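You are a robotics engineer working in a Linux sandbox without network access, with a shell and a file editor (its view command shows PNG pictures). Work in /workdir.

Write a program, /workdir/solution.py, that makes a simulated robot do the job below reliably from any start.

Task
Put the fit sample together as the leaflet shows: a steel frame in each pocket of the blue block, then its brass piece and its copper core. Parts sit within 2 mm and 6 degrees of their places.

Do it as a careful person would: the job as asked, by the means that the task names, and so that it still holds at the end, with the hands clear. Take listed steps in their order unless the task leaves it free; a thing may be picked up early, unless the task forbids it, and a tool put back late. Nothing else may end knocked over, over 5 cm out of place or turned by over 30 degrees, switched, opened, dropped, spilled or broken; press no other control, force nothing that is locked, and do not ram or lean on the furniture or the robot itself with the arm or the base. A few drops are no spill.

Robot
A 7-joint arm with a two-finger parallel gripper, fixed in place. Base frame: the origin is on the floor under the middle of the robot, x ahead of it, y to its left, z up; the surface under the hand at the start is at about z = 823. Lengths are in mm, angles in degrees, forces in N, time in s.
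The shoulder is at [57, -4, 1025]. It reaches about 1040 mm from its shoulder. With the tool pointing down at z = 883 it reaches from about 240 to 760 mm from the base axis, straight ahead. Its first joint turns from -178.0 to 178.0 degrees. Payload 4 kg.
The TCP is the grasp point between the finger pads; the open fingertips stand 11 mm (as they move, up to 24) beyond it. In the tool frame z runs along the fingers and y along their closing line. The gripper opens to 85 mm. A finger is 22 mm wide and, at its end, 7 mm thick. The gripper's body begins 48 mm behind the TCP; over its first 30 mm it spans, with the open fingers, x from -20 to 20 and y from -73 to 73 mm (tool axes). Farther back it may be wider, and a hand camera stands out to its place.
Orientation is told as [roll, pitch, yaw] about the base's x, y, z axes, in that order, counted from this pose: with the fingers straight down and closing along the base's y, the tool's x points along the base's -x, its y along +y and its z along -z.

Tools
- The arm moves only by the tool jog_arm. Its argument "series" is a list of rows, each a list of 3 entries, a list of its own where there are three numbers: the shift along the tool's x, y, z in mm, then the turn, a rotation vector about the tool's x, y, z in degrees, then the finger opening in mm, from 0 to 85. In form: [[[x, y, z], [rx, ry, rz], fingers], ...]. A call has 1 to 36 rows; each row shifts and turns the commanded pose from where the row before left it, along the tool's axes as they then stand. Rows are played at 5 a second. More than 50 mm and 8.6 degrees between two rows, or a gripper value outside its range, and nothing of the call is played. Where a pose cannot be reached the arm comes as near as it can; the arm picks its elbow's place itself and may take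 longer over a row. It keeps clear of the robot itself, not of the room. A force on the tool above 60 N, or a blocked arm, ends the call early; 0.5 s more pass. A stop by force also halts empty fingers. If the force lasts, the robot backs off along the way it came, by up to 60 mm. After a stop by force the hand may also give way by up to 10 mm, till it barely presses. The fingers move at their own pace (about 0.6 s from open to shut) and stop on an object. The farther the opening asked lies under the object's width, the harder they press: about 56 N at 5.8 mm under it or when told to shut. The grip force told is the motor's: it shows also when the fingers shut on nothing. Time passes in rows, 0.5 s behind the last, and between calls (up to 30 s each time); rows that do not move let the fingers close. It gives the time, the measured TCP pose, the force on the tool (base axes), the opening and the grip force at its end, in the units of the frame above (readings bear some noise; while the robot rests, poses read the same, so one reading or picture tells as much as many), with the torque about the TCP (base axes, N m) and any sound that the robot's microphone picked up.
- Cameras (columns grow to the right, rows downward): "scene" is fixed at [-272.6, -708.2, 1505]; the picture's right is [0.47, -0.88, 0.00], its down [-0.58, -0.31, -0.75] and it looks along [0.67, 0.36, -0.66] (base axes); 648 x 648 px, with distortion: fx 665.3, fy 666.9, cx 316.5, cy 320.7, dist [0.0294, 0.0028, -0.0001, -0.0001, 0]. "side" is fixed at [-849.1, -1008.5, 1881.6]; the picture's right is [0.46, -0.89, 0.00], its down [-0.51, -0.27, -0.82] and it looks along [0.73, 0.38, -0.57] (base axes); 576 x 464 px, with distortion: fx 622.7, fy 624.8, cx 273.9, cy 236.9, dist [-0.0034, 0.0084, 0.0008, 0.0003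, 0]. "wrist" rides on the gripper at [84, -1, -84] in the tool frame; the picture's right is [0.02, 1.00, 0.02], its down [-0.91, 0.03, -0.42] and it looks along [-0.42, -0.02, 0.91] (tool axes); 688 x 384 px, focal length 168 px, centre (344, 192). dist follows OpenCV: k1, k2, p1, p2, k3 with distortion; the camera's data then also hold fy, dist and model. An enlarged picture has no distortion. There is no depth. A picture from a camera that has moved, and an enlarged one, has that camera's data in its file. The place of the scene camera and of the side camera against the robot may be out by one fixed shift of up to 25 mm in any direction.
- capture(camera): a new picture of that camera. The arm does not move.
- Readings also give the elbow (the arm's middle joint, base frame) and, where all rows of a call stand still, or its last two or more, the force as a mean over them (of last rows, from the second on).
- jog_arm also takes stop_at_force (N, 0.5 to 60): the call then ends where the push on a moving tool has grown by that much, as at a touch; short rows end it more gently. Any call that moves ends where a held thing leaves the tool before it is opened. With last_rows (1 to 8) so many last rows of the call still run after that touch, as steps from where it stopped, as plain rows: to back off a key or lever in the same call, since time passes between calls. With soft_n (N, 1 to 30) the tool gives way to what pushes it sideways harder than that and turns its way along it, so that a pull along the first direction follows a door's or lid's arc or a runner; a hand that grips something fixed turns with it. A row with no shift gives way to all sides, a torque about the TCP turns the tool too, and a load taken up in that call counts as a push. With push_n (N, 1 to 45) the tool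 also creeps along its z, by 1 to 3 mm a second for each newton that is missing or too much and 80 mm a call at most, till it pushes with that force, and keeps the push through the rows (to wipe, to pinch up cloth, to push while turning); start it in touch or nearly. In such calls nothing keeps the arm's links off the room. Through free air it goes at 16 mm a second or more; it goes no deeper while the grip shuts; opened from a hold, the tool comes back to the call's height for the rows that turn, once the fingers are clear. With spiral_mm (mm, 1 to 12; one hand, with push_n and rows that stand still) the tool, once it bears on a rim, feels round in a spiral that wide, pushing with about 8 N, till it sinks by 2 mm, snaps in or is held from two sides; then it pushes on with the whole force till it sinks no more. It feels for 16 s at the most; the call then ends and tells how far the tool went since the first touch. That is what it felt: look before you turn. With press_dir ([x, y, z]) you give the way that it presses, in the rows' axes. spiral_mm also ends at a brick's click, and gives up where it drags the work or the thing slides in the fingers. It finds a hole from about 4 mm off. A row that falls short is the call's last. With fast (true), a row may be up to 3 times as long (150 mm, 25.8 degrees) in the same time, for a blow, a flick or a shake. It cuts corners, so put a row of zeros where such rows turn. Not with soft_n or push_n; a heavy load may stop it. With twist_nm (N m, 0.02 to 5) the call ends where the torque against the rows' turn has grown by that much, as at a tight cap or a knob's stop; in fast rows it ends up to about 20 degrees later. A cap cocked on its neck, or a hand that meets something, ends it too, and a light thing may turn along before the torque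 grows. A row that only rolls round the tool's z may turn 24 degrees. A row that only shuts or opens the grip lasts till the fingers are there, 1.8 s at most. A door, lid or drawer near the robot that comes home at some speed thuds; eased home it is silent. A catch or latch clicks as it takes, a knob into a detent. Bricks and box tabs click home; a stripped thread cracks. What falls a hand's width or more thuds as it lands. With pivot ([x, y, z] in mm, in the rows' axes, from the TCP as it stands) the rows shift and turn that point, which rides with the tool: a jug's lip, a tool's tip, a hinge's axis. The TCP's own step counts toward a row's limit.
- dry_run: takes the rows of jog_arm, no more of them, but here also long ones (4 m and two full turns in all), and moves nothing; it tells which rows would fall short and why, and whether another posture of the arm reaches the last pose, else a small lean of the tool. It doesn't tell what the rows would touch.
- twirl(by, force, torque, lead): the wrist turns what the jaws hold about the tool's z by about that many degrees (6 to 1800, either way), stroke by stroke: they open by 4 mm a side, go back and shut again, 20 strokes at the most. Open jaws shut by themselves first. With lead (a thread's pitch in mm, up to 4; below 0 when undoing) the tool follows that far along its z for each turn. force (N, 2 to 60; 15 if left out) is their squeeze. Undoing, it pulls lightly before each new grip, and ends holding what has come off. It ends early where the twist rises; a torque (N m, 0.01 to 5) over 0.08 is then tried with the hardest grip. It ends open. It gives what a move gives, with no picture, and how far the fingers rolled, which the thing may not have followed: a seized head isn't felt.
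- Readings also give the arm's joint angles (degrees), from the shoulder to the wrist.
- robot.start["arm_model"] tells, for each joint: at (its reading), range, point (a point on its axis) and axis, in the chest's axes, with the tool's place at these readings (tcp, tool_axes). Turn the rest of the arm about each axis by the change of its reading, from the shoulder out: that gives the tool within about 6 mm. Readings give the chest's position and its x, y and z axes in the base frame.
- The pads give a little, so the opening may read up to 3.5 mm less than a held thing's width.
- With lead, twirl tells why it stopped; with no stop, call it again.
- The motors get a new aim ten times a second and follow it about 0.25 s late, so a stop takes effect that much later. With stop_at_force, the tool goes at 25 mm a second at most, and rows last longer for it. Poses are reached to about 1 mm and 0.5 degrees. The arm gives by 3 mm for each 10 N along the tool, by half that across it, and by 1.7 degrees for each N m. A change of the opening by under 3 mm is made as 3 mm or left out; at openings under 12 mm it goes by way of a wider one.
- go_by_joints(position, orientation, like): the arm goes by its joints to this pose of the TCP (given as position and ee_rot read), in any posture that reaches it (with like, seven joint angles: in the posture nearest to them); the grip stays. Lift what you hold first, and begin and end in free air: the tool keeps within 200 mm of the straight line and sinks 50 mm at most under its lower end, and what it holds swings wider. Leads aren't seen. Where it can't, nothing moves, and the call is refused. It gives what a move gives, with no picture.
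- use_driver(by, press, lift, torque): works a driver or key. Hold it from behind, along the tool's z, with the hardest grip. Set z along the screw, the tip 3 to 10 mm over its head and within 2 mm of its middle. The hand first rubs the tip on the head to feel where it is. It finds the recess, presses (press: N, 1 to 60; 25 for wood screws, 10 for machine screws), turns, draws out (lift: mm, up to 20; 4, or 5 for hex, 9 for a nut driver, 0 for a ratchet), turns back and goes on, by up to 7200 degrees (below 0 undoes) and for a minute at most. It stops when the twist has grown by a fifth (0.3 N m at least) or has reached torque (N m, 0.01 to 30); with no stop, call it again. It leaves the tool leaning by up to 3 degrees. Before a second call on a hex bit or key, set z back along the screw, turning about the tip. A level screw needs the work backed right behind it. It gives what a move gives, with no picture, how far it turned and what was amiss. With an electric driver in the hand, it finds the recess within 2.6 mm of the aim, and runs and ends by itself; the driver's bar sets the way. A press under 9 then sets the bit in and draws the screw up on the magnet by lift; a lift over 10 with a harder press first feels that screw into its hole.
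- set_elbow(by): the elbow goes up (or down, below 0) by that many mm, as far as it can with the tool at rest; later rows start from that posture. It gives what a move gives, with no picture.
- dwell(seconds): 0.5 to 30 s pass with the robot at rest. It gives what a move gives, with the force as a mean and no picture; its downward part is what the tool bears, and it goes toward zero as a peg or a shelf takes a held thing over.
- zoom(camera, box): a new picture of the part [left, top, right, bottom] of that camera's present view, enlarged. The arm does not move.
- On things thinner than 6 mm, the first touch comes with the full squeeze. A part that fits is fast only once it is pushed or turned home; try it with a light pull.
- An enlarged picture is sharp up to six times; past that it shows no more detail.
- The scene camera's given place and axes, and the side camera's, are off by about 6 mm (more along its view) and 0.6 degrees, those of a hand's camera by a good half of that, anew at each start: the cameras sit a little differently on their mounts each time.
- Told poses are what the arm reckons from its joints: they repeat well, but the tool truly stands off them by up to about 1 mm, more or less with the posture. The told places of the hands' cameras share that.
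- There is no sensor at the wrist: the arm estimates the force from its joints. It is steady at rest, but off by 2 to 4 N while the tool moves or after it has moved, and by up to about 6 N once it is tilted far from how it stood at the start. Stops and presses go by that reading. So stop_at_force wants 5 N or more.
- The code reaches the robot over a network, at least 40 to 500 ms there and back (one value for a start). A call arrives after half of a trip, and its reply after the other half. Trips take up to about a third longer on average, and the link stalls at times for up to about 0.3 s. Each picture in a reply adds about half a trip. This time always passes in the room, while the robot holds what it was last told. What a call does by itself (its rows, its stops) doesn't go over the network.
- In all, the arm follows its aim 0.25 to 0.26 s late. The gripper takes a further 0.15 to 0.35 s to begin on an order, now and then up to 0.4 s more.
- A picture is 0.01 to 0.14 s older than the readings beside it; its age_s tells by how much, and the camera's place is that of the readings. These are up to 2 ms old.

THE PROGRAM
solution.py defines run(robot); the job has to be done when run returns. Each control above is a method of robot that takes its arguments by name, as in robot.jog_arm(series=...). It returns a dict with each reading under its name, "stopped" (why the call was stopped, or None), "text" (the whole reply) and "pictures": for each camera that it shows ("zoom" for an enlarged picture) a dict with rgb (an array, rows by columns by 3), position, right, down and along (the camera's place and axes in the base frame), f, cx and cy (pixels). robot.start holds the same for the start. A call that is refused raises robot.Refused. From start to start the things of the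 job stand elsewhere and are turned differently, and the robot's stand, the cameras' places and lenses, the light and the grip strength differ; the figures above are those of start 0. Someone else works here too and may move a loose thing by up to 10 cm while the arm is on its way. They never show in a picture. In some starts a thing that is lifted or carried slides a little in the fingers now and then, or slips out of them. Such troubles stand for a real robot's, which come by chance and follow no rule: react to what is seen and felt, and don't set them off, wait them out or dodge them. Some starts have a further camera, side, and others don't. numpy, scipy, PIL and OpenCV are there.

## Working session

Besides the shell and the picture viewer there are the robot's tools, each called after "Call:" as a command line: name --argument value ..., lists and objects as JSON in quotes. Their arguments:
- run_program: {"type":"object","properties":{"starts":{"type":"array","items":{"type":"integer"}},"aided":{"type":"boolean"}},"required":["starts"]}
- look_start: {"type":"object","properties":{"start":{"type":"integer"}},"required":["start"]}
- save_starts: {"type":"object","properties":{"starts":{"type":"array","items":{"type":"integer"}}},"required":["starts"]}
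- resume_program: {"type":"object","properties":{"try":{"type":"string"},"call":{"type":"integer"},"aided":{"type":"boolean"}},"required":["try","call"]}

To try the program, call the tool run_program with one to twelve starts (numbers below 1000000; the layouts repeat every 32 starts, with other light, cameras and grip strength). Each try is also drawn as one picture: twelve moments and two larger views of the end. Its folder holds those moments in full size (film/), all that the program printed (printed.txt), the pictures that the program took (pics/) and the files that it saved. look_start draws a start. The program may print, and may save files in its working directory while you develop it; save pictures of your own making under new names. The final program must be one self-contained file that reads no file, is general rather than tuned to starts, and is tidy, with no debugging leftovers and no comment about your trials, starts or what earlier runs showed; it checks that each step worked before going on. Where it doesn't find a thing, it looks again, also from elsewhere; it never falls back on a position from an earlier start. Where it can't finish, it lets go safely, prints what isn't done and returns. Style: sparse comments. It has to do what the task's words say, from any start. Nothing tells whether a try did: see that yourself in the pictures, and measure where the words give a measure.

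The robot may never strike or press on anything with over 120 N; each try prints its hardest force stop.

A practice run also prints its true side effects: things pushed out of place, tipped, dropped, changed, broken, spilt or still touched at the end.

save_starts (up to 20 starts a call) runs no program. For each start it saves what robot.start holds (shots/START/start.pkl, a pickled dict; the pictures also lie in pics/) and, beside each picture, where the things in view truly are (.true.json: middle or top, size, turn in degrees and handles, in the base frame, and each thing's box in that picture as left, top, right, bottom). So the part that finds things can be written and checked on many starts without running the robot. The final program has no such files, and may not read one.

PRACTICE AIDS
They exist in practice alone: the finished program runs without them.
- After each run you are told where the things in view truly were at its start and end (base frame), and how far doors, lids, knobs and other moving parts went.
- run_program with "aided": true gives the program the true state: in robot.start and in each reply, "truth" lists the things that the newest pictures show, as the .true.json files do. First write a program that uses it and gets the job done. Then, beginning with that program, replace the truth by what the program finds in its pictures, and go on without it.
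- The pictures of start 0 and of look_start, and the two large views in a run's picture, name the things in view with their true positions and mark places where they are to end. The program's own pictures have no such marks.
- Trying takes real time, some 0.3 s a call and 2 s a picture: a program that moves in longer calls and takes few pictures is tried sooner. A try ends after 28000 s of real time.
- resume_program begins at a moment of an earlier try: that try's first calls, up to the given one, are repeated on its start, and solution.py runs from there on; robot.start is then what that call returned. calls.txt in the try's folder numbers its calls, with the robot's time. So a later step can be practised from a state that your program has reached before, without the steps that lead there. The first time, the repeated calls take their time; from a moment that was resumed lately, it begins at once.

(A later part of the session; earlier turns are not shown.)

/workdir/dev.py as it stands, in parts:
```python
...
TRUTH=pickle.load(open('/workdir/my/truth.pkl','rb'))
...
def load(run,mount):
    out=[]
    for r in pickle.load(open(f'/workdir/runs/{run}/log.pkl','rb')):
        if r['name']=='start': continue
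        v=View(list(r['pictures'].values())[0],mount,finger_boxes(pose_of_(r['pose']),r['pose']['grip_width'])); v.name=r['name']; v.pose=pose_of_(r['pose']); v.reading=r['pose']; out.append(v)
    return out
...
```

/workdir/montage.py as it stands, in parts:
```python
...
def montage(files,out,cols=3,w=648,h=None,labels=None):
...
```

```bash
cd /workdir && ls && ls src runs && cat src/a_geom.py src/b_model.py
```

```text
collect.py
dev.py
exp1.py
geo.py
lib0.py
montage.py
my
pics
rect.py
runs
shots
solution.py
src
start0
t0.py
t1.py
runs:
003_start0
004_start23
005_start1
006_start0
006_start1
006_start2
006_start4
007_start0
007_start1
007_start12
007_start2
007_start3
007_start4
008_start15
009_start15

src:
a_geom.py
b_model.py
c_fit.py
e_debug.py
f_arm.py
"""Assembles the fit sample: three steel frames, then their brass pieces, then their copper cores."""
import itertools
from dataclasses import dataclass, replace

import cv2
import numpy as np
from scipy import ndimage, signal
from scipy.spatial.transform import Rotation

UP = np.array([0.0, 0.0, 1.0])
TOOL_DOWN = np.diag([-1.0, 1.0, -1.0])


class Trouble(Exception):
    """A step did not work."""


# ---------------------------------------------------------------- geometry

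def turn(vector):
    return Rotation.from_rotvec(np.array(vector, float), degrees=True).as_matrix()


def turn_of(R):
    return Rotation.from_matrix(R).as_rotvec(degrees=True)


def spin(angle):
    return turn(UP * angle)


def bearing(v):
    return np.degrees(np.arctan2(v[1], v[0]))


def wrap(angle, period=360):
    return (angle + period / 2) % period - period / 2


def unit(v):
    return v / np.maximum(np.linalg.norm(v, axis=-1, keepdims=True), 1e-9)


def repeated(points, times):
    return np.vstack([np.array(points, float) @ spin(360 * i / times)[:2, :2].T for i in range(times)])


def oblong(width, length, cut=0.0):
    x, y = width / 2, length / 2
    return repeated([(x, y - cut), (x - cut, y), (cut - x, y), (-x, y - cut)] if cut else [(x, y), (-x, y)], 2)


def hexagon(flats, corner):
    return repeated([spin(corner)[:2, 0] * flats / np.sqrt(3)], 6)


def grown(ring, by):
    """The polygon with each side moved to its right: outward for an anticlockwise one."""
    side = unit(np.roll(ring, -1, 0) - ring)
    after = np.stack([side[:, 1], -side[:, 0]], 1)
    before = np.roll(after, 1, 0)
    return ring + by * (before + after) / (1 + (before * after).sum(1, keepdims=True))


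def along_lines(starts, ends, step):
    """Evenly spaced points on line segments, with the segments' directions."""
    counts = np.maximum(1, np.round(np.linalg.norm(ends - starts, axis=1) / step)).astype(int)
    line = np.repeat(np.arange(len(counts)), counts)
    share = np.concatenate([(np.arange(n) + 0.5) / n for n in counts])[:, None]
    return starts[line] + share * (ends - starts)[line], unit(ends - starts)[line]


class Shape:
    """A chamfered prism along z with through holes, centred on the origin."""
    CELL = 0.25

    def __init__(self, outline, holes, height, symmetry=1, chamfer=1.0, step=1.5):
        self.outline, self.height, self.symmetry, self.chamfer = outline, height, symmetry, chamfer
        self.rings = [outline] + [hole[::-1] for hole in holes]
        self.radius = np.linalg.norm(outline, axis=1).max()
        self.half = np.append(np.abs(outline).max(0), height / 2)
        self.fine = self._edges([(1, 0), (0, 1)], step)
        self.coarse = self._edges([(0.4, 0.4)], step * 1.5)
        self.field = self._field()

    def _edges(self, bevel, step):
        starts, ends, chamfer = [], [], self.chamfer
        for ring in self.rings:
            for end, (inward, lower) in itertools.product((1, -1), bevel):
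                loop = np.insert(grown(ring, -inward * chamfer), 2, end * (self.height / 2 - lower * chamfer), 1)
                starts.append(loop)
                ends.append(np.roll(loop, -1, 0))
            starts.append(np.insert(ring, 2, chamfer - self.height / 2, 1))
            ends.append(np.insert(ring, 2, self.height / 2 - chamfer, 1))
        return along_lines(np.vstack(starts), np.vstack(ends), step)

    def _field(self):
        x, y = np.meshgrid(*[np.arange(-h - 2, h + 2 + self.CELL, self.CELL) for h in self.half[:2]], indexing="ij")
        distance, inside = np.full(x.shape, np.inf), np.zeros(x.shape, bool)
        for ring in self.rings:
            for a, b in zip(ring, np.roll(ring, -1, 0)):
                dx, dy, d = x - a[0], y - a[1], b - a
                t = np.clip((dx * d[0] + dy * d[1]) / (d @ d), 0, 1)
                distance = np.minimum(distance, np.hypot(dx - t * d[0], dy - t * d[1]))
                inside ^= ((a[1] > y) != (b[1] > y)) & ((dx * d[1] - dy * d[0]) * d[1] < 0)
        return np.where(inside, -distance, distance)

    def distance(self, points):
        """Signed distance of points from the surface, below zero inside."""
        bound = self.half[:2] + 2
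        near = np.clip(points[..., :2], -bound, bound)
        across = ndimage.map_coordinates(self.field, np.moveaxis((near + bound) / self.CELL, -1, 0), order=1,
                                         mode="nearest")
        across = across + np.linalg.norm(points[..., :2] - near, axis=-1)
        beyond = np.abs(points[..., 2]) - self.height / 2
        return np.maximum(np.maximum(across, beyond), (across + beyond + self.chamfer) * 0.707)

    def hides(self, points, eye):
        ray = eye - points
        ray[np.abs(ray) < 1e-6] = 1e-6
        a, b = (self.half - points) / ray, (-self.half - points) / ray
        enter, leave = np.maximum(np.minimum(a, b).max(1), 0), np.minimum(np.maximum(a, b).min(1), 1)
        hidden = leave > enter
        t = enter[hidden, None] + (leave - enter)[hidden, None] * np.linspace(0.1, 0.99, 20) ** 1.6
        hidden[hidden] = (self.distance(points[hidden, None] + t[..., None] * ray[hidden, None]) < -0.06).any(1)
        return hidden


@dataclass(frozen=True, eq=False)
class Body:
    shape: Shape
    p: np.ndarray
    R: np.ndarray
    scale: np.ndarray

    def world(self, points):
        return (points * self.scale) @ self.R.T + self.p

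    def local(self, points):
        return (points - self.p) @ self.R / self.scale

    def moved(self, shift, rotation=(0, 0, 0)):
        return replace(self, p=self.p + shift, R=turn(rotation) @ self.R)

    def carried(self, start, end):
        """Where the body is once a tool that holds it has gone from one pose to another."""
        R = end[1] @ start[1].T
        return replace(self, p=end[0] + R @ (self.p - start[0]), R=R @ self.R)

    def corners(self):
        return self.world(np.vstack([np.insert(self.shape.outline, 2, z * self.shape.half[2], 1) for z in (-1, 1)]))

    @property
    def top(self):
        return self.corners()[:, 2].max()

    @property
    def foot(self):
        return self.corners()[:, 2].min()

    @property
    def lean(self):
        return np.degrees(np.arccos(min(1.0, abs(self.R[2, 2]))))


# ---------------------------------------------------------------- the sample, at nominal size

SQUARE, HEXAGON, OBLONG = oblong(52, 52, 3), hexagon(52, 30), oblong(46, 66, 6)
CROSS = repeated([(19, -11), (19, 11), (11, 11)], 4)
SPLINED = repeated([(15.25, -4.5), (20, -4.5), (20, 4.5), (15.25, 4.5)], 6)
WAISTED = repeated([(17, -25), (13, 0), (17, 25)], 2)
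SQUARE_CORE, HEXAGON_CORE, OBLONG_CORE = repeated([(12, 0)], 4), hexagon(17, 0), oblong(16, 28, 2)
NESTS = [(-76, SQUARE, CROSS, SQUARE_CORE, 4), (0, HEXAGON, SPLINED, HEXAGON_CORE, 6),
         (74, OBLONG, WAISTED, OBLONG_CORE, 2)]
NAMES = [("square frame", "hexagon frame", "oblong frame"), ("cross piece", "splined piece", "waisted piece"),
         ("square core", "hexagon core", "oblong core")]
HEIGHTS = (26, 38, 50)
PLAY = 0.22
POCKET, BLOCK_TOP = 14, 24
BLOCK = Shape(oblong(230, 94), [grown(n[1], PLAY) + (n[0], 0) for n in NESTS], 15, step=3)
SHAPES = {NAMES[level][i]: Shape(n[1 + level], [grown(n[2 + level], PLAY)] if level < 2 else [], HEIGHTS[level],
                                 n[4])
          for level in range(3) for i, n in enumerate(NESTS)}
BOX = Shape(oblong(20, 20), [], 20, chamfer=0)


def tip_reach(opening):
    """How far the fingertips stand beyond the TCP."""
    return np.interp(opening, [0, 20, 35, 50, 65, 75, 85], [24.3, 24, 23, 21, 17.8, 14.8, 11])


def box(pose, x, y, z):
    bounds = np.array([x, y, z], float)
    return Body(BOX, pose[0] + pose[1] @ bounds.mean(1), pose[1], np.abs(bounds[:, 1] - bounds[:, 0]) / 20)


def finger_boxes(pose, opening, margin=1.0):
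    tip, y = tip_reach(opening), opening / 2
    return [b for s in (-1, 1) for b in (
        box(pose, (-11 - margin, 11 + margin), (s * (y + 0.3), s * (y + 9 + margin)), (tip - 38, tip + margin)),
        box(pose, (-9, 9), (s * (y + 4), s * (y + 16)), (tip - 40, tip - 8)),
        box(pose, (-20, 20), (s * min(y + 1, 10), s * (y + 32)), (-60, tip - 40)))]
```

```bash
cd /workdir && cat src/c_fit.py src/e_debug.py src/f_arm.py
```

```text
# ---------------------------------------------------------------- pictures and model fitting

class View:
    """A picture with its camera. A mount is the camera's error: a shift and a turn in its own axes."""

    def __init__(self, picture, mount=np.zeros(6), fingers=()):
        self.rgb = np.ascontiguousarray(picture["rgb"], np.uint8)
        self.tone = np.log(cv2.GaussianBlur(self.rgb.astype(np.float32), (0, 0), 0.7) + 25)
        self.told = np.array(picture["position"]), np.stack([picture[k] for k in ("right", "down", "along")], 1)
        self.f, self.centre = picture["f"], np.array([picture["cx"], picture["cy"]]) - 0.5
        self.size = np.array(self.rgb.shape[1::-1])
        self.mount, self.fingers = mount, list(fingers)

    def camera(self, mount=None):
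        mount = self.mount if mount is None else mount
        return self.told[0] + self.told[1] @ mount[:3], self.told[1] @ turn(mount[3:])

    def project(self, points, mount=None):
        eye, axes = self.camera(mount)
        q = (points - eye) @ axes
        return self.centre + self.f * q[..., :2] / np.maximum(q[..., 2:], 1)

    def rays(self, pixels):
        return np.insert((pixels - self.centre) / self.f, 2, 1, -1) @ self.camera()[1].T

    def on_plane(self, pixels, z):
        eye, rays = self.camera()[0], self.rays(pixels)
        return eye + rays * (z - eye[2]) / np.minimum(rays[..., 2:], -1e-3)

    def shows(self, pixels, border=2):
        return ((pixels >= border) & (pixels < self.size - 1 - border)).all(-1)

    def density(self, point):
        """Pixels to a millimetre at that point."""
        eye, axes = self.camera()
        return self.f / max((point - eye) @ axes[:, 2], 30)

    def visible(self, body, edges, others=()):
        """The edge points of a body that are in sight: in its own frame, in the picture, and their normals there."""
        points, directions = edges
        eye = self.camera()[0]
        world = body.world(points)
        pixels = self.project(world)
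        run = self.project(body.world(points + directions)) - pixels
        keep = self.shows(pixels) & (np.linalg.norm(run, axis=1) > 0.25 * self.density(body.p))
        for other in (body, *others, *self.fingers):
            keep[keep] = ~other.shape.hides(other.local(world[keep]), other.local(eye))
        return points[keep], pixels[keep], unit(run[keep])[:, ::-1] * (1, -1)

    def crossings(self, pixels, normals, reach):
        """Offsets and strengths (0 to 1) of the picture's edges along each normal."""
        steps = np.arange(-reach - 2, reach + 3)
        line = (pixels[:, None] + steps[:, None] * normals[:, None]).astype(np.float32)
        side = (normals[:, None, ::-1] * (1, -1)).astype(np.float32)
        lanes = [cv2.remap(self.tone, line + t * side, None, cv2.INTER_LINEAR, borderMode=cv2.BORDER_REPLICATE)
                 for t in (-3, -1, 1, 3)]
        profile = sum(lanes) / 4
        slope = np.linalg.norm(profile[:, 2:] - profile[:, :-2], axis=2) / 2
        skew = np.linalg.norm(lanes[3] + lanes[2] - lanes[1] - lanes[0], axis=2)[:, 2:-2] / 8
        a, b, c = slope[:, :-2], slope[:, 1:-1], slope[:, 2:]
        peak = (b > a) & (b >= c)
        offsets = steps[2:-2] + peak * (c - a) / np.maximum(2 * (2 * b - a - c), 1e-9)
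        strength = np.maximum(b - 1.5 * skew, 0) ** 2
        return offsets, peak * strength / (strength + 0.025 ** 2)

    def pull(self, body, edges, spread, others=()):
        """For each visible edge point, the picture's edge that draws it and how strongly."""
        points, pixels, normals = self.visible(body, edges, others)
        if not len(points):
            return points, pixels, normals, np.zeros(0)
        sigma = np.clip(spread * self.density(body.p), 0.8, 18)
        offsets, strengths = self.crossings(pixels, normals, int(2.5 * sigma) + 1)
        weights = strengths * np.exp(-0.5 * (offsets / sigma) ** 2)
        total = weights.sum(1)
        shift = (weights * offsets).sum(1) / (total + 1e-9)
        return points, pixels + shift[:, None] * normals, normals, np.minimum(total, 1)


def edges_for(body, view, spread):
    return body.shape.fine if spread < 0.5 and view.density(body.p) > 2.5 else body.shape.coarse


def fit(scene, sigmas, spreads, start=None):
    """Finds the parameters x for which scene(x), a list of (view, mount, body, occluders), matches the pictures."""
    sigmas = np.array(sigmas, float)
    x = np.zeros(len(sigmas)) if start is None else np.array(start, float)
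    free = np.flatnonzero(sigmas)
    for spread in spreads:
        pulls = [view.pull(body, edges_for(body, view, spread), spread, others) for view, body, others in scene(x)]

        def misses(values):
            return np.concatenate([((view.project(body.world(points)) - goals) * normals).sum(1) * np.sqrt(weights)
                                   for (view, body, _), (points, goals, normals, weights) in zip(scene(values), pulls)])

        miss = misses(x) / 3
        slopes = np.stack([(misses(x + 1e-3 * np.eye(len(x))[i]) / 3 - miss) / 1e-3 for i in free], 1)
        prior = 1 / sigmas[free] ** 2
        x[free] -= np.linalg.solve(slopes.T @ slopes + np.diag(prior), slopes.T @ miss + prior * x[free])
    return x


def support(views, body, others=(), spread=0.5):
    """The share of a body's visible edges that the pictures bear out."""
    weights = np.concatenate([view.pull(body, body.shape.coarse, spread, others)[3] for view in views])
    return weights.sum() / (len(weights) + 5)


import pickle as _pickle
_LOG = []
_TRACE = []
np.set_printoptions(precision=2, suppress=True, linewidth=200, legacy="1.25")


def trace(*a):
    def short(x):
        if isinstance(x, dict) and "joint angles" in x:
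            known = ("stopped", "text", "clock", "position", "ee_rot", "contact_force", "ft_torque", "grip_width", "grasp_force", "joint angles", "elbow", "chest position", "chest axes", "pictures", "truth", "joints allow a turn about the tool's z of")
            return f"t{x['clock']} F{x['contact_force']} T{x['ft_torque']} w{x['grip_width']} g{x['grasp_force']} q{[round(q) for q in x['joint angles']]} {x['stopped'] or ''} { {k: v for k, v in x.items() if k not in known} or ''}"
        return "%.2f" % x if isinstance(x, float) else str(x)
    _TRACE.append(" ".join(map(short, a)))


def keep(reply, arm):
    _LOG.append(dict(reply, name=str(len(_LOG)), pose=arm.reading, mount=arm.mount.copy()))
    trace("picture", len(_LOG) - 1)


_MARKS = []


def mark(tag, *bodies):
    names = {id(s): n for n, s in dict(SHAPES, block=BLOCK).items()}
    _MARKS.append((len(_LOG) - 1, tag, [(names[id(b.shape)], b.p, b.R, b.scale) for b in bodies if b is not None]))


def dump():
    _pickle.dump(_LOG, open("log.pkl", "wb"))
    _pickle.dump(_MARKS, open("marks.pkl", "wb"))
    open("trace.txt", "w").write("\n".join(_TRACE) + "\n")


# ---------------------------------------------------------------- the arm

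def pose_of(reading):
    return np.array(reading["position"], float), Rotation.from_euler("xyz", reading["ee_rot"], True).as_matrix() @ TOOL_DOWN


def attitude(heading, tilt=0.0):
    """Tool axes with the hand camera toward the heading and the fingers swung that way by the tilt."""
    return spin(heading + 180) @ turn((0, tilt, 0)) @ TOOL_DOWN


def heading_of(R):
    return bearing(R[:, 1]) + 90


def raised(pose, by):
    return pose[0] + UP * by, pose[1]


class Arm:
    def __init__(self, robot):
        self.robot, self.reading = robot, robot.start
        self.aim, self.opening = self.pose, min(85.0, robot.start["grip_width"])
        self.mount = np.zeros(6)
        picture = robot.start["pictures"]["wrist"]
        p, R = self.pose
        self.lens = dict(picture, position=R.T @ (picture["position"] - p),
                         **{k: R.T @ picture[k] for k in ("right", "down", "along")})
        model = robot.start["arm_model"]
        joints = np.array(model["point"] + [model["tcp"]]) @ robot.start["chest axes"] + robot.start["chest position"]
        self.shoulder = np.append(joints[0, :2], joints[1, 2])
        self.links = np.linalg.norm(np.diff(joints[[1, 3, 5, 7]], axis=0), axis=1)

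    @property
    def pose(self):
        return pose_of(self.reading)

    @property
    def width(self):
        return self.reading["grip_width"]

    def azimuth(self, p):
        return bearing(p - self.shoulder)

    def posture(self, pose):
        """Joint angles for a pose with the elbow straight up; None where it is out of reach."""
        p, R = pose
        upper, fore, hand = self.links
        wrist = p - hand * R[:, 2] - self.shoulder
        d = np.linalg.norm(wrist)
        if not upper - fore < d < upper + fore:
            return None
        lift = np.degrees(np.arccos(wrist[2] / d) - np.arccos((upper ** 2 + d ** 2 - fore ** 2) / (2 * upper * d)))
        elbow = np.degrees(np.arccos((d ** 2 - upper ** 2 - fore ** 2) / (2 * upper * fore)))
        forearm = spin(bearing(wrist)) @ turn((0, lift + elbow, 0))
        roll, bend, twist = Rotation.from_matrix(forearm.T @ R @ spin(180)).as_euler("ZYZ", True)
        if abs(roll) > 100:
            roll, bend, twist = wrap(roll + 180), -bend, wrap(twist + 180)
        return np.array([bearing(wrist), lift, 0, elbow, -roll, bend, -twist])

    def reaches(self, pose):
        q = self.posture(pose)
        return q is not None and q[1] > 7 and 19 < q[3] < 139 and abs(q[5]) < 110 and abs(self.twist(pose)) < 140

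    def twist(self, pose):
        return wrap(heading_of(pose[1]) - self.azimuth(pose[0]))

    def path(self, start, end, step=40, twist=None):
        """Poses on a straight line, the wrist rolling the way round that keeps it off its stops."""
        twist = self.twist(start) if twist is None else twist + wrap(self.twist(start) - twist)
        sweep = self.twist(end) - twist + wrap(self.azimuth(end[0]) - self.azimuth(start[0]))
        rest = turn_of((spin(sweep) @ start[1]).T @ end[1])
        n = int(max(np.linalg.norm(end[0] - start[0]) / step, (abs(sweep) + np.linalg.norm(rest)) / 8.3)) + 1
        return [(start[0] + t * (end[0] - start[0]), spin(t * sweep) @ start[1] @ turn(t * rest))
                for t in np.arange(1, n + 1) / n]

    def route(self, goals, step=40):
        poses = self.path(self.aim, goals[0], step, self.reading["joint angles"][6])
        for start, end in zip(goals, goals[1:]):
            poses += self.path(start, end, step)
        return poses

    def rows(self, poses):
        return [[(a[1].T @ (b[0] - a[0])).tolist(), turn_of(a[1].T @ b[1]).tolist(), float(self.opening)]
                for a, b in zip([self.aim] + poses, poses)]

    def follow(self, poses, **options):
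        """Plays the poses; false where the call was stopped or fell short."""
        for i in range(0, len(poses), 36):
            piece = poses[i:i + 36]
            self.reading = self.robot.jog_arm(series=self.rows(piece), **options)
            self.aim = piece[-1]
            shift, angle = self.error(self.aim)
            trace("jog", len(piece), options, self.aim[0], self.pose[0] - self.aim[0], round(angle, 2), self.reading)
            if self.reading["stopped"] or shift > 6 or angle > 3:
                self.aim = self.pose
                return False
        if shift > 1.5 or angle > 0.7 or "push_n" in options or "soft_n" in options:
            self.aim = self.pose
        return True

    def error(self, goal):
        p, R = self.pose
        return np.linalg.norm(goal[0] - p), np.linalg.norm(turn_of(goal[1] @ R.T))

    def move(self, *goals, step=40, **options):
        return self.follow(self.route(goals, step), **options)

    def settle(self, goal, tries=3):
        """Steers by the measured pose until the tool stands at the goal."""
        for _ in range(tries):
            p, R = self.pose
            if np.linalg.norm((goal[0] - p) * (1, 1, 0.4)) < 0.4 and self.error(goal)[1] < 0.4:
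                break
            self.aim = p, R
            self.move(raised(goal, 1.5), goal)

    def grip(self, opening):
        self.opening = np.clip(opening, 0, 85)
        self.follow([self.aim] * 2)

    def camera(self):
        p, R = self.pose
        return dict(self.lens, position=p + R @ self.lens["position"],
                    **{k: R @ self.lens[k] for k in ("right", "down", "along")})

    def look(self, points=None, margin=8.0, box=None):
        """An enlarged picture from the hand camera that takes in the points."""
        whole = View(self.camera(), self.mount)
        if box is None:
            pixels, spare = whole.project(points), margin * whole.density(points.mean(0))
            box = np.clip([pixels.min(0) - spare, pixels.max(0) + spare], 0, whole.size)
        size = whole.size * np.clip((np.subtract(box[1], box[0]) / whole.size).max(), 1 / 6, 1)
        corner = np.clip(np.mean(box, 0) - size / 2, 0, whole.size - size)
        reply = self.robot.zoom(camera="wrist", box=[int(v) for v in (*corner, *(corner + size))])
        keep(reply, self)
        return View(reply["pictures"]["zoom"], self.mount, finger_boxes(self.pose, self.width))
```

```bash
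cd /workdir && cat exp1.py dev.py lib0.py collect.py montage.py
```

```text
def refine(views, body, others=(), sig=(3,3,1,0,0,5), spreads=(3,2,1.5,1,.7,.5,.4,.3,.2,.2)):
    x=fit(lambda x:[(v,body.moved(x[:3],x[3:]),others) for v in views],sig,spreads)
    return body.moved(x[:3],x[3:]),x
def run(robot):
    try: work(robot)
    finally: dump()
def work(robot):
    arm=Arm(robot); T={t['name']:t for t in robot.start['truth']}
    z0=T['square frame']['foot_top_z'][0]; k0=T['square core']['size'][2]/50; s0=T['oblong frame']['size'][1]/66
    o=blue_slabs(robot.start['pictures']['scene'],z0+22*k0)[0]; B=np.array([*o[1],z0+20.]); az=arm.azimuth(B); W=[]
    for rel,t,off,hh in [(0,0,0,200),(-110,0,60,170),(0,35,-40,170),(110,0,60,170),(0,-8,100,100)]:
        R=attitude(az+rel,t); p=B+attitude(az+rel)[:,0]*off-R@arm.lens['position']; p[2]=z0+hh
        arm.move((p,R)); W.append(arm.look(B[None],100))
    o=blue_slabs(_LOG[0]['pictures']['zoom'],z0+22*k0)[0]
    b0=Body(BLOCK,np.array([*o[1],z0+16*k0]),spin(o[4]+180),np.array([s0,s0,k0]))
    def scene(x):
        arm.mount[:]=x[6:]
        b=replace(b0.moved(x[:3],UP*x[3]),scale=b0.scale+[x[4],x[4],x[5]])
        return [(v,b,()) for v in W]
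    x=fit(scene,[20,20,20,5,.1,.1,5,5,5,.5,.5,.5],[5,5,4,3,3,2,2,1.2,1.2,.7,.7,.4,.4,.25,.25,.2,.2]); block=scene(x)[0][1]
    trace('block',block.p,block.scale,s0,k0,arm.mount,(block.top-z0)/k0)
    S=block.scale; floor=block.top-14*S[2]; placed={}
    for level in range(3):
      for i in range(3):
        n=NAMES[level][i]; sh=SHAPES[n]; trace('=====',n)
        face=[[90,60,90],[90,60,90],[45,90,0]][level][i]
        goal=Body(sh,np.append(block.world(np.array([NESTS[i][0],0,0]))[:2],floor+sh.height*S[2]/2),block.R,S)
        depth=[15,22,25][level]*S[2]
        def grasp(b):
            d=spin(face)[:2,0]; w=2*(sh.outline@d).max()*S[0]; per=360/sh.symmetry
            a=arm.azimuth(b.p); h=a+wrap(bearing(b.R[:,0])+face+90-a,per if b is not goal else 180)
            return (np.append(b.p[:2],b.top-depth+tip_reach(w)),attitude(h)),w
        for k in range(3):
            t=T[n]; b=Body(sh,np.array(t['centre']),spin(t['yaw']),S); g,w=grasp(b); arm.opening=min(85,w+16)
            arm.move((np.append(arm.aim[0][:2],z0+130),arm.aim[1]),(np.append(g[0][:2],z0+130),g[1]),raised(g,depth+10))
            v=arm.look(b.corners()); T.update({t['name']:t for t in _LOG[-1]['truth']})
            if T[n]['centre']==t['centre']: break
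        b,x=refine([v],b); trace('part',x,support([v],b)); mark('part',b); g,w=grasp(b)
        arm.settle(raised(g,depth+5)); arm.move(raised(arm.aim,-depth-5),step=10); arm.grip(w-9); trace('width',w,arm.width)
        v=arm.look(b.corners()); b,x=refine([v],b); trace('gripped',x,support([v],b)); mark('gripped',b); at=arm.pose
        gg,_=grasp(goal); 
        goal=min((goal.moved(0,UP*360/sh.symmetry*j) for j in range(sh.symmetry)),key=lambda q:np.linalg.norm(turn_of(q.R@b.carried(at,gg).R.T)))
        def tool_for(goal):
            R=goal.R@b.R.T; return goal.p+R@(at[0]-b.p),R@at[1]
        seat=block if level==0 else placed[NAMES[level-1][i]]; dip=seat.top-floor
        hover=raised(tool_for(goal),dip+5)
        arm.move(raised(at,90),raised(hover,at[0][2]+90-hover[0][2]),hover,step=25)
        b=b.carried(at,arm.pose); at=arm.pose
        v=arm.look(np.vstack([b.corners(),goal.corners()]),15)
        b,x=refine([v],b,sig=(1,1,1,1,2,1)); trace('held',x,support([v],b))
        rest=[q for q in (block,*placed.values(),b) if q is not seat]
        s2,x=refine([v],seat,rest,sig=(1,1,.3,0,0,.5),spreads=(1,.7,.5,.4,.3,.2,.2)); trace('seat',x,support([v],s2,rest)); mark('hover',b,s2)
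        goal=goal.moved(x[:3]); hover=raised(tool_for(goal),dip+3)
        arm.settle(hover); trace('settled',arm.pose[0]-hover[0],turn_of(arm.pose[1]@hover[1].T))
        go=min(dip+3,hover[0][2]-tip_reach(w)-seat.top-1.5)
        ok=arm.move(raised(arm.aim,-go),step=2,stop_at_force=12); trace('inserted',ok,go,hover[0][2]-arm.pose[0][2])
        if not ok:
            arm.follow([arm.aim]*5,push_n=10,spiral_mm=3)
        arm.grip(w+10); arm.move(raised(arm.aim,40))
        v=arm.look(goal.corners(),15); rest=[block,*placed.values()]
        placed[n],x=refine([v],goal,rest,sig=(.3,.3,3,0,0,1)); trace('placed',x,support([v],placed[n],rest),[t for t in _LOG[-1]['truth'] if t['name']==n]); mark('placed',placed[n],*rest)
import glob,pickle,time,sys,os
for _f in sorted(glob.glob('/workdir/src/[a-y]_*.py')): exec(compile(open(_f).read(),_f,'exec'))
from montage import montage
np.set_printoptions(precision=2,suppress=True,linewidth=200)
TRUTH=pickle.load(open('/workdir/my/truth.pkl','rb'))
def pose_of_(r): return np.array(r['position']),Rotation.from_euler('xyz',r['ee_rot'],degrees=True).as_matrix()@TOOL_DOWN
def load(run,mount):
    out=[]
    for r in pickle.load(open(f'/workdir/runs/{run}/log.pkl','rb')):
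        if r['name']=='start': continue
        v=View(list(r['pictures'].values())[0],mount,finger_boxes(pose_of_(r['pose']),r['pose']['grip_width'])); v.name=r['name']; v.pose=pose_of_(r['pose']); v.reading=r['pose']; out.append(v)
    return out
def draw(v,bodies,others=(),k=2,crop=None,fine=True,gamma=0.7):
    im=cv2.resize((255*(v.rgb[...,::-1]/255.)**gamma).astype('u1'),None,fx=k,fy=k,interpolation=cv2.INTER_CUBIC)
    for b,col in zip(bodies,itertools.cycle([(0,0,255),(0,255,0),(255,0,255),(255,255,0)])):
        _,px,_=v.visible(b,b.shape.fine if fine else b.shape.coarse,[o for o in (*bodies,*others) if o is not b])
        for q in px: cv2.circle(im,tuple((((q+.5)*k-.5)*16).astype(int)),12,col,-1,cv2.LINE_AA,4)
    if crop:
        c=(v.project(bodies[0].p)*k).astype(int); r=int(crop*v.density(bodies[0].p)*k)
        im=cv2.getRectSubPix(im,(2*r,2*r),(float(c[0]),float(c[1])))
    return im
import numpy as np, cv2, pickle, time
from scipy.spatial.transform import Rotation as Rot
np.set_printoptions(precision=2,suppress=True,linewidth=200)
R0=np.diag([-1.,1.,-1.])
def rot_of(e): return Rot.from_euler('xyz',e,degrees=True).as_matrix()@R0
def att(h,tilt=0): return Rot.from_euler('ZY',[h+180,tilt],degrees=True).as_matrix()@R0
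def proj(c,P):
    d=np.atleast_2d(P)-c['position']; z=d@c['along']
    return np.stack([c['cx']+c['f']*(d@c['right'])/z,c['cy']+c.get('fy',c['f'])*(d@c['down'])/z],1)
def azim(p): return np.degrees(np.arctan2(p[1],p[0]-60))
LOG=open('trace.txt','a') if __name__!='lib0' else None
def say(*a): print(*a,file=LOG,flush=True)
class Arm:
    def __init__(s,robot):
        s.r=robot; s.last=robot.start; s.p=np.array(robot.start['position']); s.R=rot_of(robot.start['ee_rot']); s.g=85
        h=robot.start['ee_rot'][2]+180; want=robot.start['joint angles'][6]+azim(s.p)
        s.h=h+360*round((want-h)/360); s.t=0; s.log=[]
        w=robot.start['pictures'].get('wrist') or robot.capture(camera='wrist')['pictures']['wrist']; s.f=w['f']
        s.cp=s.R.T@(w['position']-s.p); s.cR=s.R.T@np.stack([w['right'],w['down'],w['along']],1)
    def cam(s):
        R=rot_of(s.last['ee_rot']); M=R@s.cR
        return dict(position=np.array(s.last['position'])+R@s.cp,right=M[:,0],down=M[:,1],along=M[:,2],f=s.f,cx=344,cy=192)
    def show(s,tag='go'):
        l=s.last
        e=np.degrees(Rot.from_matrix(rot_of(l['ee_rot'])@s.R.T).as_rotvec())
        say(tag,np.round(s.p,1),'err',np.array(l['position'])-s.p,e,'F',l['contact_force'],l['stopped'],l['joint angles'],l['grip_width'],l['grasp_force'],l['clock'])
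    def go(s,p,h=None,t=None,step=40,quiet=False,**k):
        p=np.array(p,float); h=s.h if h is None else h; t=s.t if t is None else t
        n=int(max(1,np.ceil(np.linalg.norm(p-s.p)/step),np.ceil(np.hypot(h-s.h,t-s.t)/6.5)))
        rows=[]; R=s.R
        for i in range(1,n+1):
            Rn=att(s.h+(h-s.h)*i/n,s.t+(t-s.t)*i/n)
            rows.append([(R.T@(p-s.p)/n).tolist(),Rot.from_matrix(R.T@Rn).as_rotvec(degrees=True).tolist(),s.g]); R=Rn
        s.p=p;s.R=R;s.h=h;s.t=t
        for i in range(0,len(rows),36):
            s.last=s.r.jog_arm(series=rows[i:i+36],**k)
        if not quiet: s.show()
        q=np.array(s.last['position']); Q=rot_of(s.last['ee_rot'])
        if np.linalg.norm(q-s.p)>2 or Rot.from_matrix(Q@s.R.T).magnitude()>0.015:
            if np.linalg.norm(q-s.p)>8: print('short',s.p,q,s.last['joint angles'])
            s.p=q; s.R=Q
        return s.last
    def zoom(s,c,rad,name=''):
        cam=s.cam()
        u=proj(cam,c)[0]; h=np.clip(rad*cam['f']/((c-cam['position'])@cam['along']),32,192); w=h*688/384
        x0=np.clip(u[0]-w,0,688-2*w); y0=np.clip(u[1]-h,0,384-2*h)
        r=s.r.zoom(camera='wrist',box=[int(x0),int(y0),int(x0+2*w),int(y0+2*h)])
        r['name']=name; r['pose']=s.last; s.log.append(r); return r
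    def capture(s,name='',camera='wrist'):
        r=s.r.capture(camera=camera)
        r['name']=name; r['pose']=s.last; s.log.append(r); return r
    def save(s): pickle.dump(s.log,open('log.pkl','wb'))
def rays(c,uv):
    uv=np.atleast_2d(uv)
    return c['along']+np.outer((uv[:,0]-c['cx'])/c['f'],c['right'])+np.outer((uv[:,1]-c['cy'])/c.get('fy',c['f']),c['down'])
def on_plane(c,uv,z):
    d=rays(c,uv); return c['position']+d*((z-c['position'][2])/np.minimum(d[:,2],-1e-3))[:,None]
def blue_slabs(c,z):
    hsv=cv2.cvtColor(cv2.GaussianBlur(c['rgb'],(0,0),0.8),cv2.COLOR_RGB2HSV)
    m=cv2.inRange(hsv,(98,80,35),(125,255,255))
    cs,h=cv2.findContours(m,cv2.RETR_CCOMP,cv2.CHAIN_APPROX_NONE)
    out=[]
    for i,k in enumerate(cs):
        if h[0][i][3]>=0 or len(k)<50: continue
        P=on_plane(c,k[:,0],z)[:,:2].astype('f4')
        ctr,(a,b),ang=cv2.minAreaRect(P)
        if a<b: a,b,ang=b,a,ang+90
        if b<20: continue
        holes=[cv2.contourArea(on_plane(c,q[:,0],z)[:,:2].astype('f4'))/(a*b) for j,q in enumerate(cs) if h[0][j][3]==i]
        n=sum(0.02<x<0.2 for x in holes)
        cost=abs(np.log(a/240))*4+abs(np.log(a/b/2.4))*3+0.4*abs(n-3)+2*(1-cv2.contourArea(P)/(a*b))
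        out.append((round(cost,2),np.round(ctr),round(a),round(b),round(ang),n))
    return sorted(out,key=lambda x:x[0])

SH=np.array([60,0,1025.])
def posture(p,R):
    w=p-310*R[:,2]-SH; d=np.linalg.norm(w); a,b=420.8,314.4
    e=np.array([w[0],w[1],0]); e/=np.linalg.norm(e)
    if d>734 or d<200: return d,0,0,0
    j4=np.pi-np.arccos((a*a+b*b-d*d)/(2*a*b)); j2=np.arccos(w[2]/d)-np.arccos((a*a+d*d-b*b)/(2*a*d))
    f=e*np.sin(j2+j4)+[0,0,np.cos(j2+j4)]
    return d,np.degrees(j2),np.degrees(j4),np.degrees(np.arccos(f@R[:,2]))
def reachable(p,h,t):
    for i in range(40):
        d,j2,j4,j6=posture(p,att(h,t)); e=np.array([*(p-SH)[:2],0]); e/=np.linalg.norm(e)
        if d>705: p=p-10*e
        elif j2<8 or j4>135: p=p+10*e
        elif j6>110: p=p-[0,0,5]
        else: break
    if i: say('moved',i)
    return p
def run(robot):
    a=Arm(robot)
    try: work(robot,a)
    finally:
        a.log.append(dict(name='start',start=robot.start)); a.save()
def work(robot,a):
    s=robot.start
    T={t['name']:t for t in s['truth']}
    z0=min(t['foot_top_z'][0] for t in T.values())
    o=blue_slabs(s['pictures']['scene'],z0+20)[0]
    B=np.array([*o[1],z0+20.]); az=azim(B); hd=az+(o[4]+90-az+90)%180-90
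    w=np.array([np.cos(np.radians(hd)),np.sin(np.radians(hd)),0]); u=np.cross([0,0,1],w)
    a.go(a.p+[0,0,40])
    for rel,t,off,hh in [(0,0,0,300),(-110,0,60,270),(0,35,-40,270),(110,0,60,270),(0,-8,130,250)]:
        R=att(az+rel,t); p=B+att(az+rel)[:,0]*off-R@a.cp; p[2]=z0+hh
        a.go(reachable(p,az+rel,t),az+rel,t); a.zoom(B,110,'cal')
    for uu,ww,t in [(-390,-170,14),(-260,-220,14),(-130,-170,14),(0,-220,14),(130,-170,14),(260,-220,14),(390,-170,14),(330,-50,22),(165,-20,22),(0,-50,22),(-165,-20,22),(-330,-50,22)]:
        p=B+uu*u+ww*w+[0,0,430]-att(hd,t)@a.cp
        a.go(reachable(p,hd,t),hd,t)
        hgt=int(192+0.2*a.f); wd=int(hgt*344/384)
        r=robot.zoom(camera='wrist',box=[344-wd,0,344+wd,hgt]); r['name']='survey'; r['pose']=a.last; a.log.append(r)
    a.go(B+[0,0,260],az,0)
    for rel,t,off,hh in [(0,0,0,130),(0,25,-20,100),(0,-10,90,90),(-50,0,60,80),(50,0,60,80)]:
        R=att(hd+rel,t); p=B+att(hd+rel)[:,0]*off-R@a.cp; p[2]=z0+hh
        a.go(reachable(p,hd+rel,t),hd+rel,t); a.zoom(B,80,'near')
    a.go(B+[0,0,150],hd,0)
    for g in (85,50,20,0):
        a.g=g; a.go(a.p); a.go(a.p); a.capture('hand')
import cv2, numpy as np, sys
def montage(files,out,cols=3,w=648,h=None,labels=None):
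    ims=[]
    for i,f in enumerate(files):
        im=cv2.imread(f) if isinstance(f,str) else f
        hh=h or w
        s=min(w/im.shape[1],hh/im.shape[0])
        im=cv2.resize(im,None,fx=s,fy=s,interpolation=cv2.INTER_AREA if s<1 else cv2.INTER_CUBIC)
        c=np.zeros((hh,w,3),np.uint8); c[:im.shape[0],:im.shape[1]]=im[:hh,:w]
        t=labels[i] if labels else (f[-30:] if isinstance(f,str) else '')
        cv2.putText(c,t,(4,14),0,0.5,(0,255,255),1)
        ims.append(c)
    while len(ims)%cols: ims.append(np.zeros_like(ims[0]))
    cv2.imwrite(out,np.vstack([np.hstack(ims[i:i+cols]) for i in range(0,len(ims),cols)]))
if __name__=='__main__':
    montage(sys.argv[5:],sys.argv[1],int(sys.argv[2]),int(sys.argv[3]),int(sys.argv[4]))
```

View /workdir/start0/pics/000_scene.png

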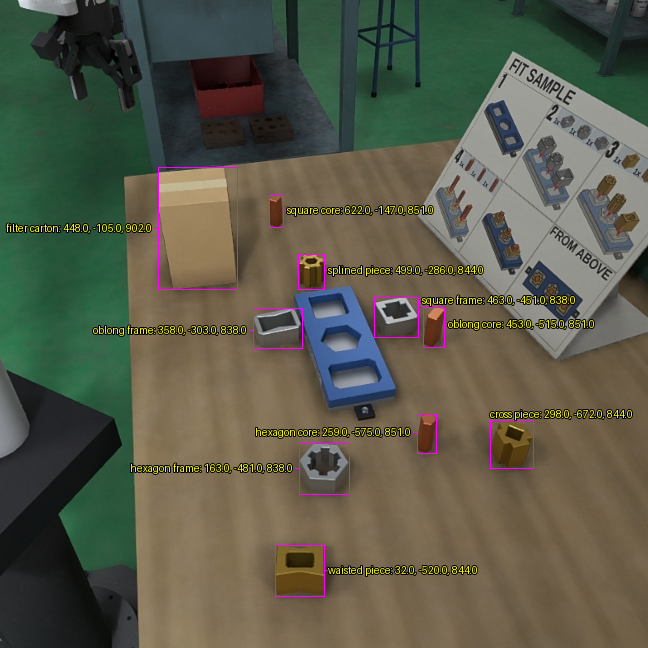

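```bash
cd /workdir && cat > t2.py <<'E'
from dev import *
V=load('007_start1',np.zeros(6))
S=[v for v in V if v.name=='survey']
montage([v.rgb[...,::-1] for v in S],'my/sv1.png',3,620,346)
print([ (v.f,v.size,v.told[0]) for v in S])
s=pickle.load(open('shots/0/start.pkl','rb'))
print(s.keys()); print(s['arm_model']); print(s['text'])
print(TRUTH[0])
E
python t2.py
```

```text
[(334.7, array([688, 384]), array([ -42.8, -598.7, 1161. ])), (334.7, array([688, 384]), array([   7.5, -468.9, 1160.3])), (334.7, array([688, 384]), array([ 135.8, -455.3, 1160.5])), (334.7, array([688, 384]), array([ 239.3, -446.2, 1160.4])), (334.7, array([688, 384]), array([ 435.2, -322.8, 1161.7])), (334.7, array([688, 384]), array([ 523., -112., 1162.])), (334.7, array([688, 384]), array([ 519.5,  -17.5, 1162. ])), (334.7, array([688, 384]), array([ 538.5, -147.6, 1161.9])), (334.7, array([688, 384]), array([ 472.6, -311.2, 1161.6])), (334.7, array([688, 384]), array([ 333.8, -433. , 1160.7])), (334.7, array([688, 384]), array([ 219.5, -532.7, 1160. ])), (334.7, array([688, 384]), array([  86.9, -634.6, 1159.9]))]
dict_keys(['stopped', 'text', 'clock', 'position', 'ee_rot', 'contact_force', 'ft_torque', 'grip_width', 'grasp_force', 'joint angles', 'elbow', 'chest position', 'chest axes', 'pictures', 'arm_model'])
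{'at': [-35.04, 21.82, -61.9, 83.53, 19.2, 85.89, 153.59], 'range': [[-175.0, 175.0], [-126.0, 126.0], [-175.0, 175.0], [2.0, 145.0], [-175.0, 175.0], [-117.0, 117.0], [-175.0, 175.0]], 'point': [[60.0, 0.0, -128.4], [56.9, -4.4, 0.0], [117.3, -54.5, 195.3], [178.7, -94.0, 392.7], [362.4, 4.0, 380.3], [456.9, 51.2, 373.0], [457.2, 51.5, 205.5]], 'axis': [[0.0, 0.0, 1.0], [0.5742, 0.8187, 0.0], [-0.3043, 0.2134, -0.9284], [-0.4, 0.8559, 0.3279], [-0.8933, -0.4441, 0.0693], [-0.4451, 0.8955, -0.0003], [-0.0022, -0.0008, 1.0]], 'slides': [False, False, False, False, False, False, False], 'tcp': [457.5, 51.6, 63.5], 'tool_axes': [[-1.0, -0.0004, -0.0022], [-0.0004, 1.0, 0.0008], [0.0022, 0.0008, -1.0]]}
clock: 0.0
position: [457.8, 51.6, 1088.3]
ee_rot: [0.0, -0.1, 0.0]
contact_force: [0.0, 0.0, 0.0]
ft_torque: [0.0, 0.0, 0.0]
grip_width: 85.1
grasp_force: 0.0
joint angles: [-35.0, 21.8, -61.9, 83.5, 19.2, 85.9, 153.6]
elbow: [178.9, -94.0, 1417.9]
chest position: [0.2, 0.0, 1024.8]
chest axes: [[1.0, 0.0, 0.0], [0.0, 1.0, 0.0], [0.0, 0.0, 1.0]]
{'square frame': {'name': 'square frame', 'centre': [463.0, -451.0, 838.0], 'size': [52.0, 52.0, 29.0], 'yaw': 135.0, 'tilt': 0, 'foot_top_z': [823.0, 852.0], 'box': [374, 297, 418, 337]}, 'cross piece': {'name': 'cross piece', 'centre': [298.0, -672.0, 844.0], 'size': [38.0, 38.0, 42.0], 'yaw': 43.0, 'tilt': 0, 'foot_top_z': [823.0, 866.0], 'box': [490, 420, 533, 468]}, 'square core': {'name': 'square core', 'centre': [622.0, -147.0, 851.0], 'size': [24.0, 24.0, 56.0], 'yaw': 44.0, 'tilt': 0, 'foot_top_z': [823.0, 879.0], 'box': [269, 195, 283, 227]}, 'hexagon frame': {'name': 'hexagon frame', 'centre': [163.0, -481.0, 838.0], 'size': [52.0, 60.0, 29.0], 'yaw': 143.0, 'tilt': 0, 'foot_top_z': [823.0, 852.0], 'box': [299, 443, 349, 494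]}, 'splined piece': {'name': 'splined piece', 'centre': [499.0, -286.0, 844.0], 'size': [40.0, 39.0, 42.0], 'yaw': -52.0, 'tilt': 0, 'foot_top_z': [823.0, 866.0], 'box': [298, 254, 324, 289]}, 'hexagon core': {'name': 'hexagon core', 'centre': [259.0, -575.0, 851.0], 'size': [20.0, 17.0, 56.0], 'yaw': 160.0, 'tilt': 0, 'foot_top_z': [823.0, 879.0], 'box': [417, 414, 436, 453]}, 'oblong frame': {'name': 'oblong frame', 'centre': [358.0, -303.0, 838.0], 'size': [46.0, 66.0, 29.0], 'yaw': -136.0, 'tilt': 0, 'foot_top_z': [823.0, 852.0], 'box': [253, 308, 302, 348]}, 'waisted piece': {'name': 'waisted piece', 'centre': [32.0, -520.0, 844.0], 'size': [34.0, 50.0, 42.0], 'yaw': -153.0, 'tilt': 0, 'foot_top_z': [823.0, 866.0], 'box': [275, 545, 324, 596]}, 'oblong core': {'name': 'oblong core', 'centre': [453.0, -515.0, 851.0], 'size': [16.0, 28.0, 56.0], 'yaw': -97.0, 'tilt': 0, 'foot_top_z': [823.0, 879.0], 'box': [423, 307, 444, 347]}, 'filter carton': {'name': 'filter carton', 'centre': [448.0, -105.0, 902.0], 'size': [105.0, 105.0, 158.0], 'yaw': -143.0, 'tilt': 0, 'foot_top_z': [823.0, 981.0], 'box': [158, 167, 237, 289]}}
```

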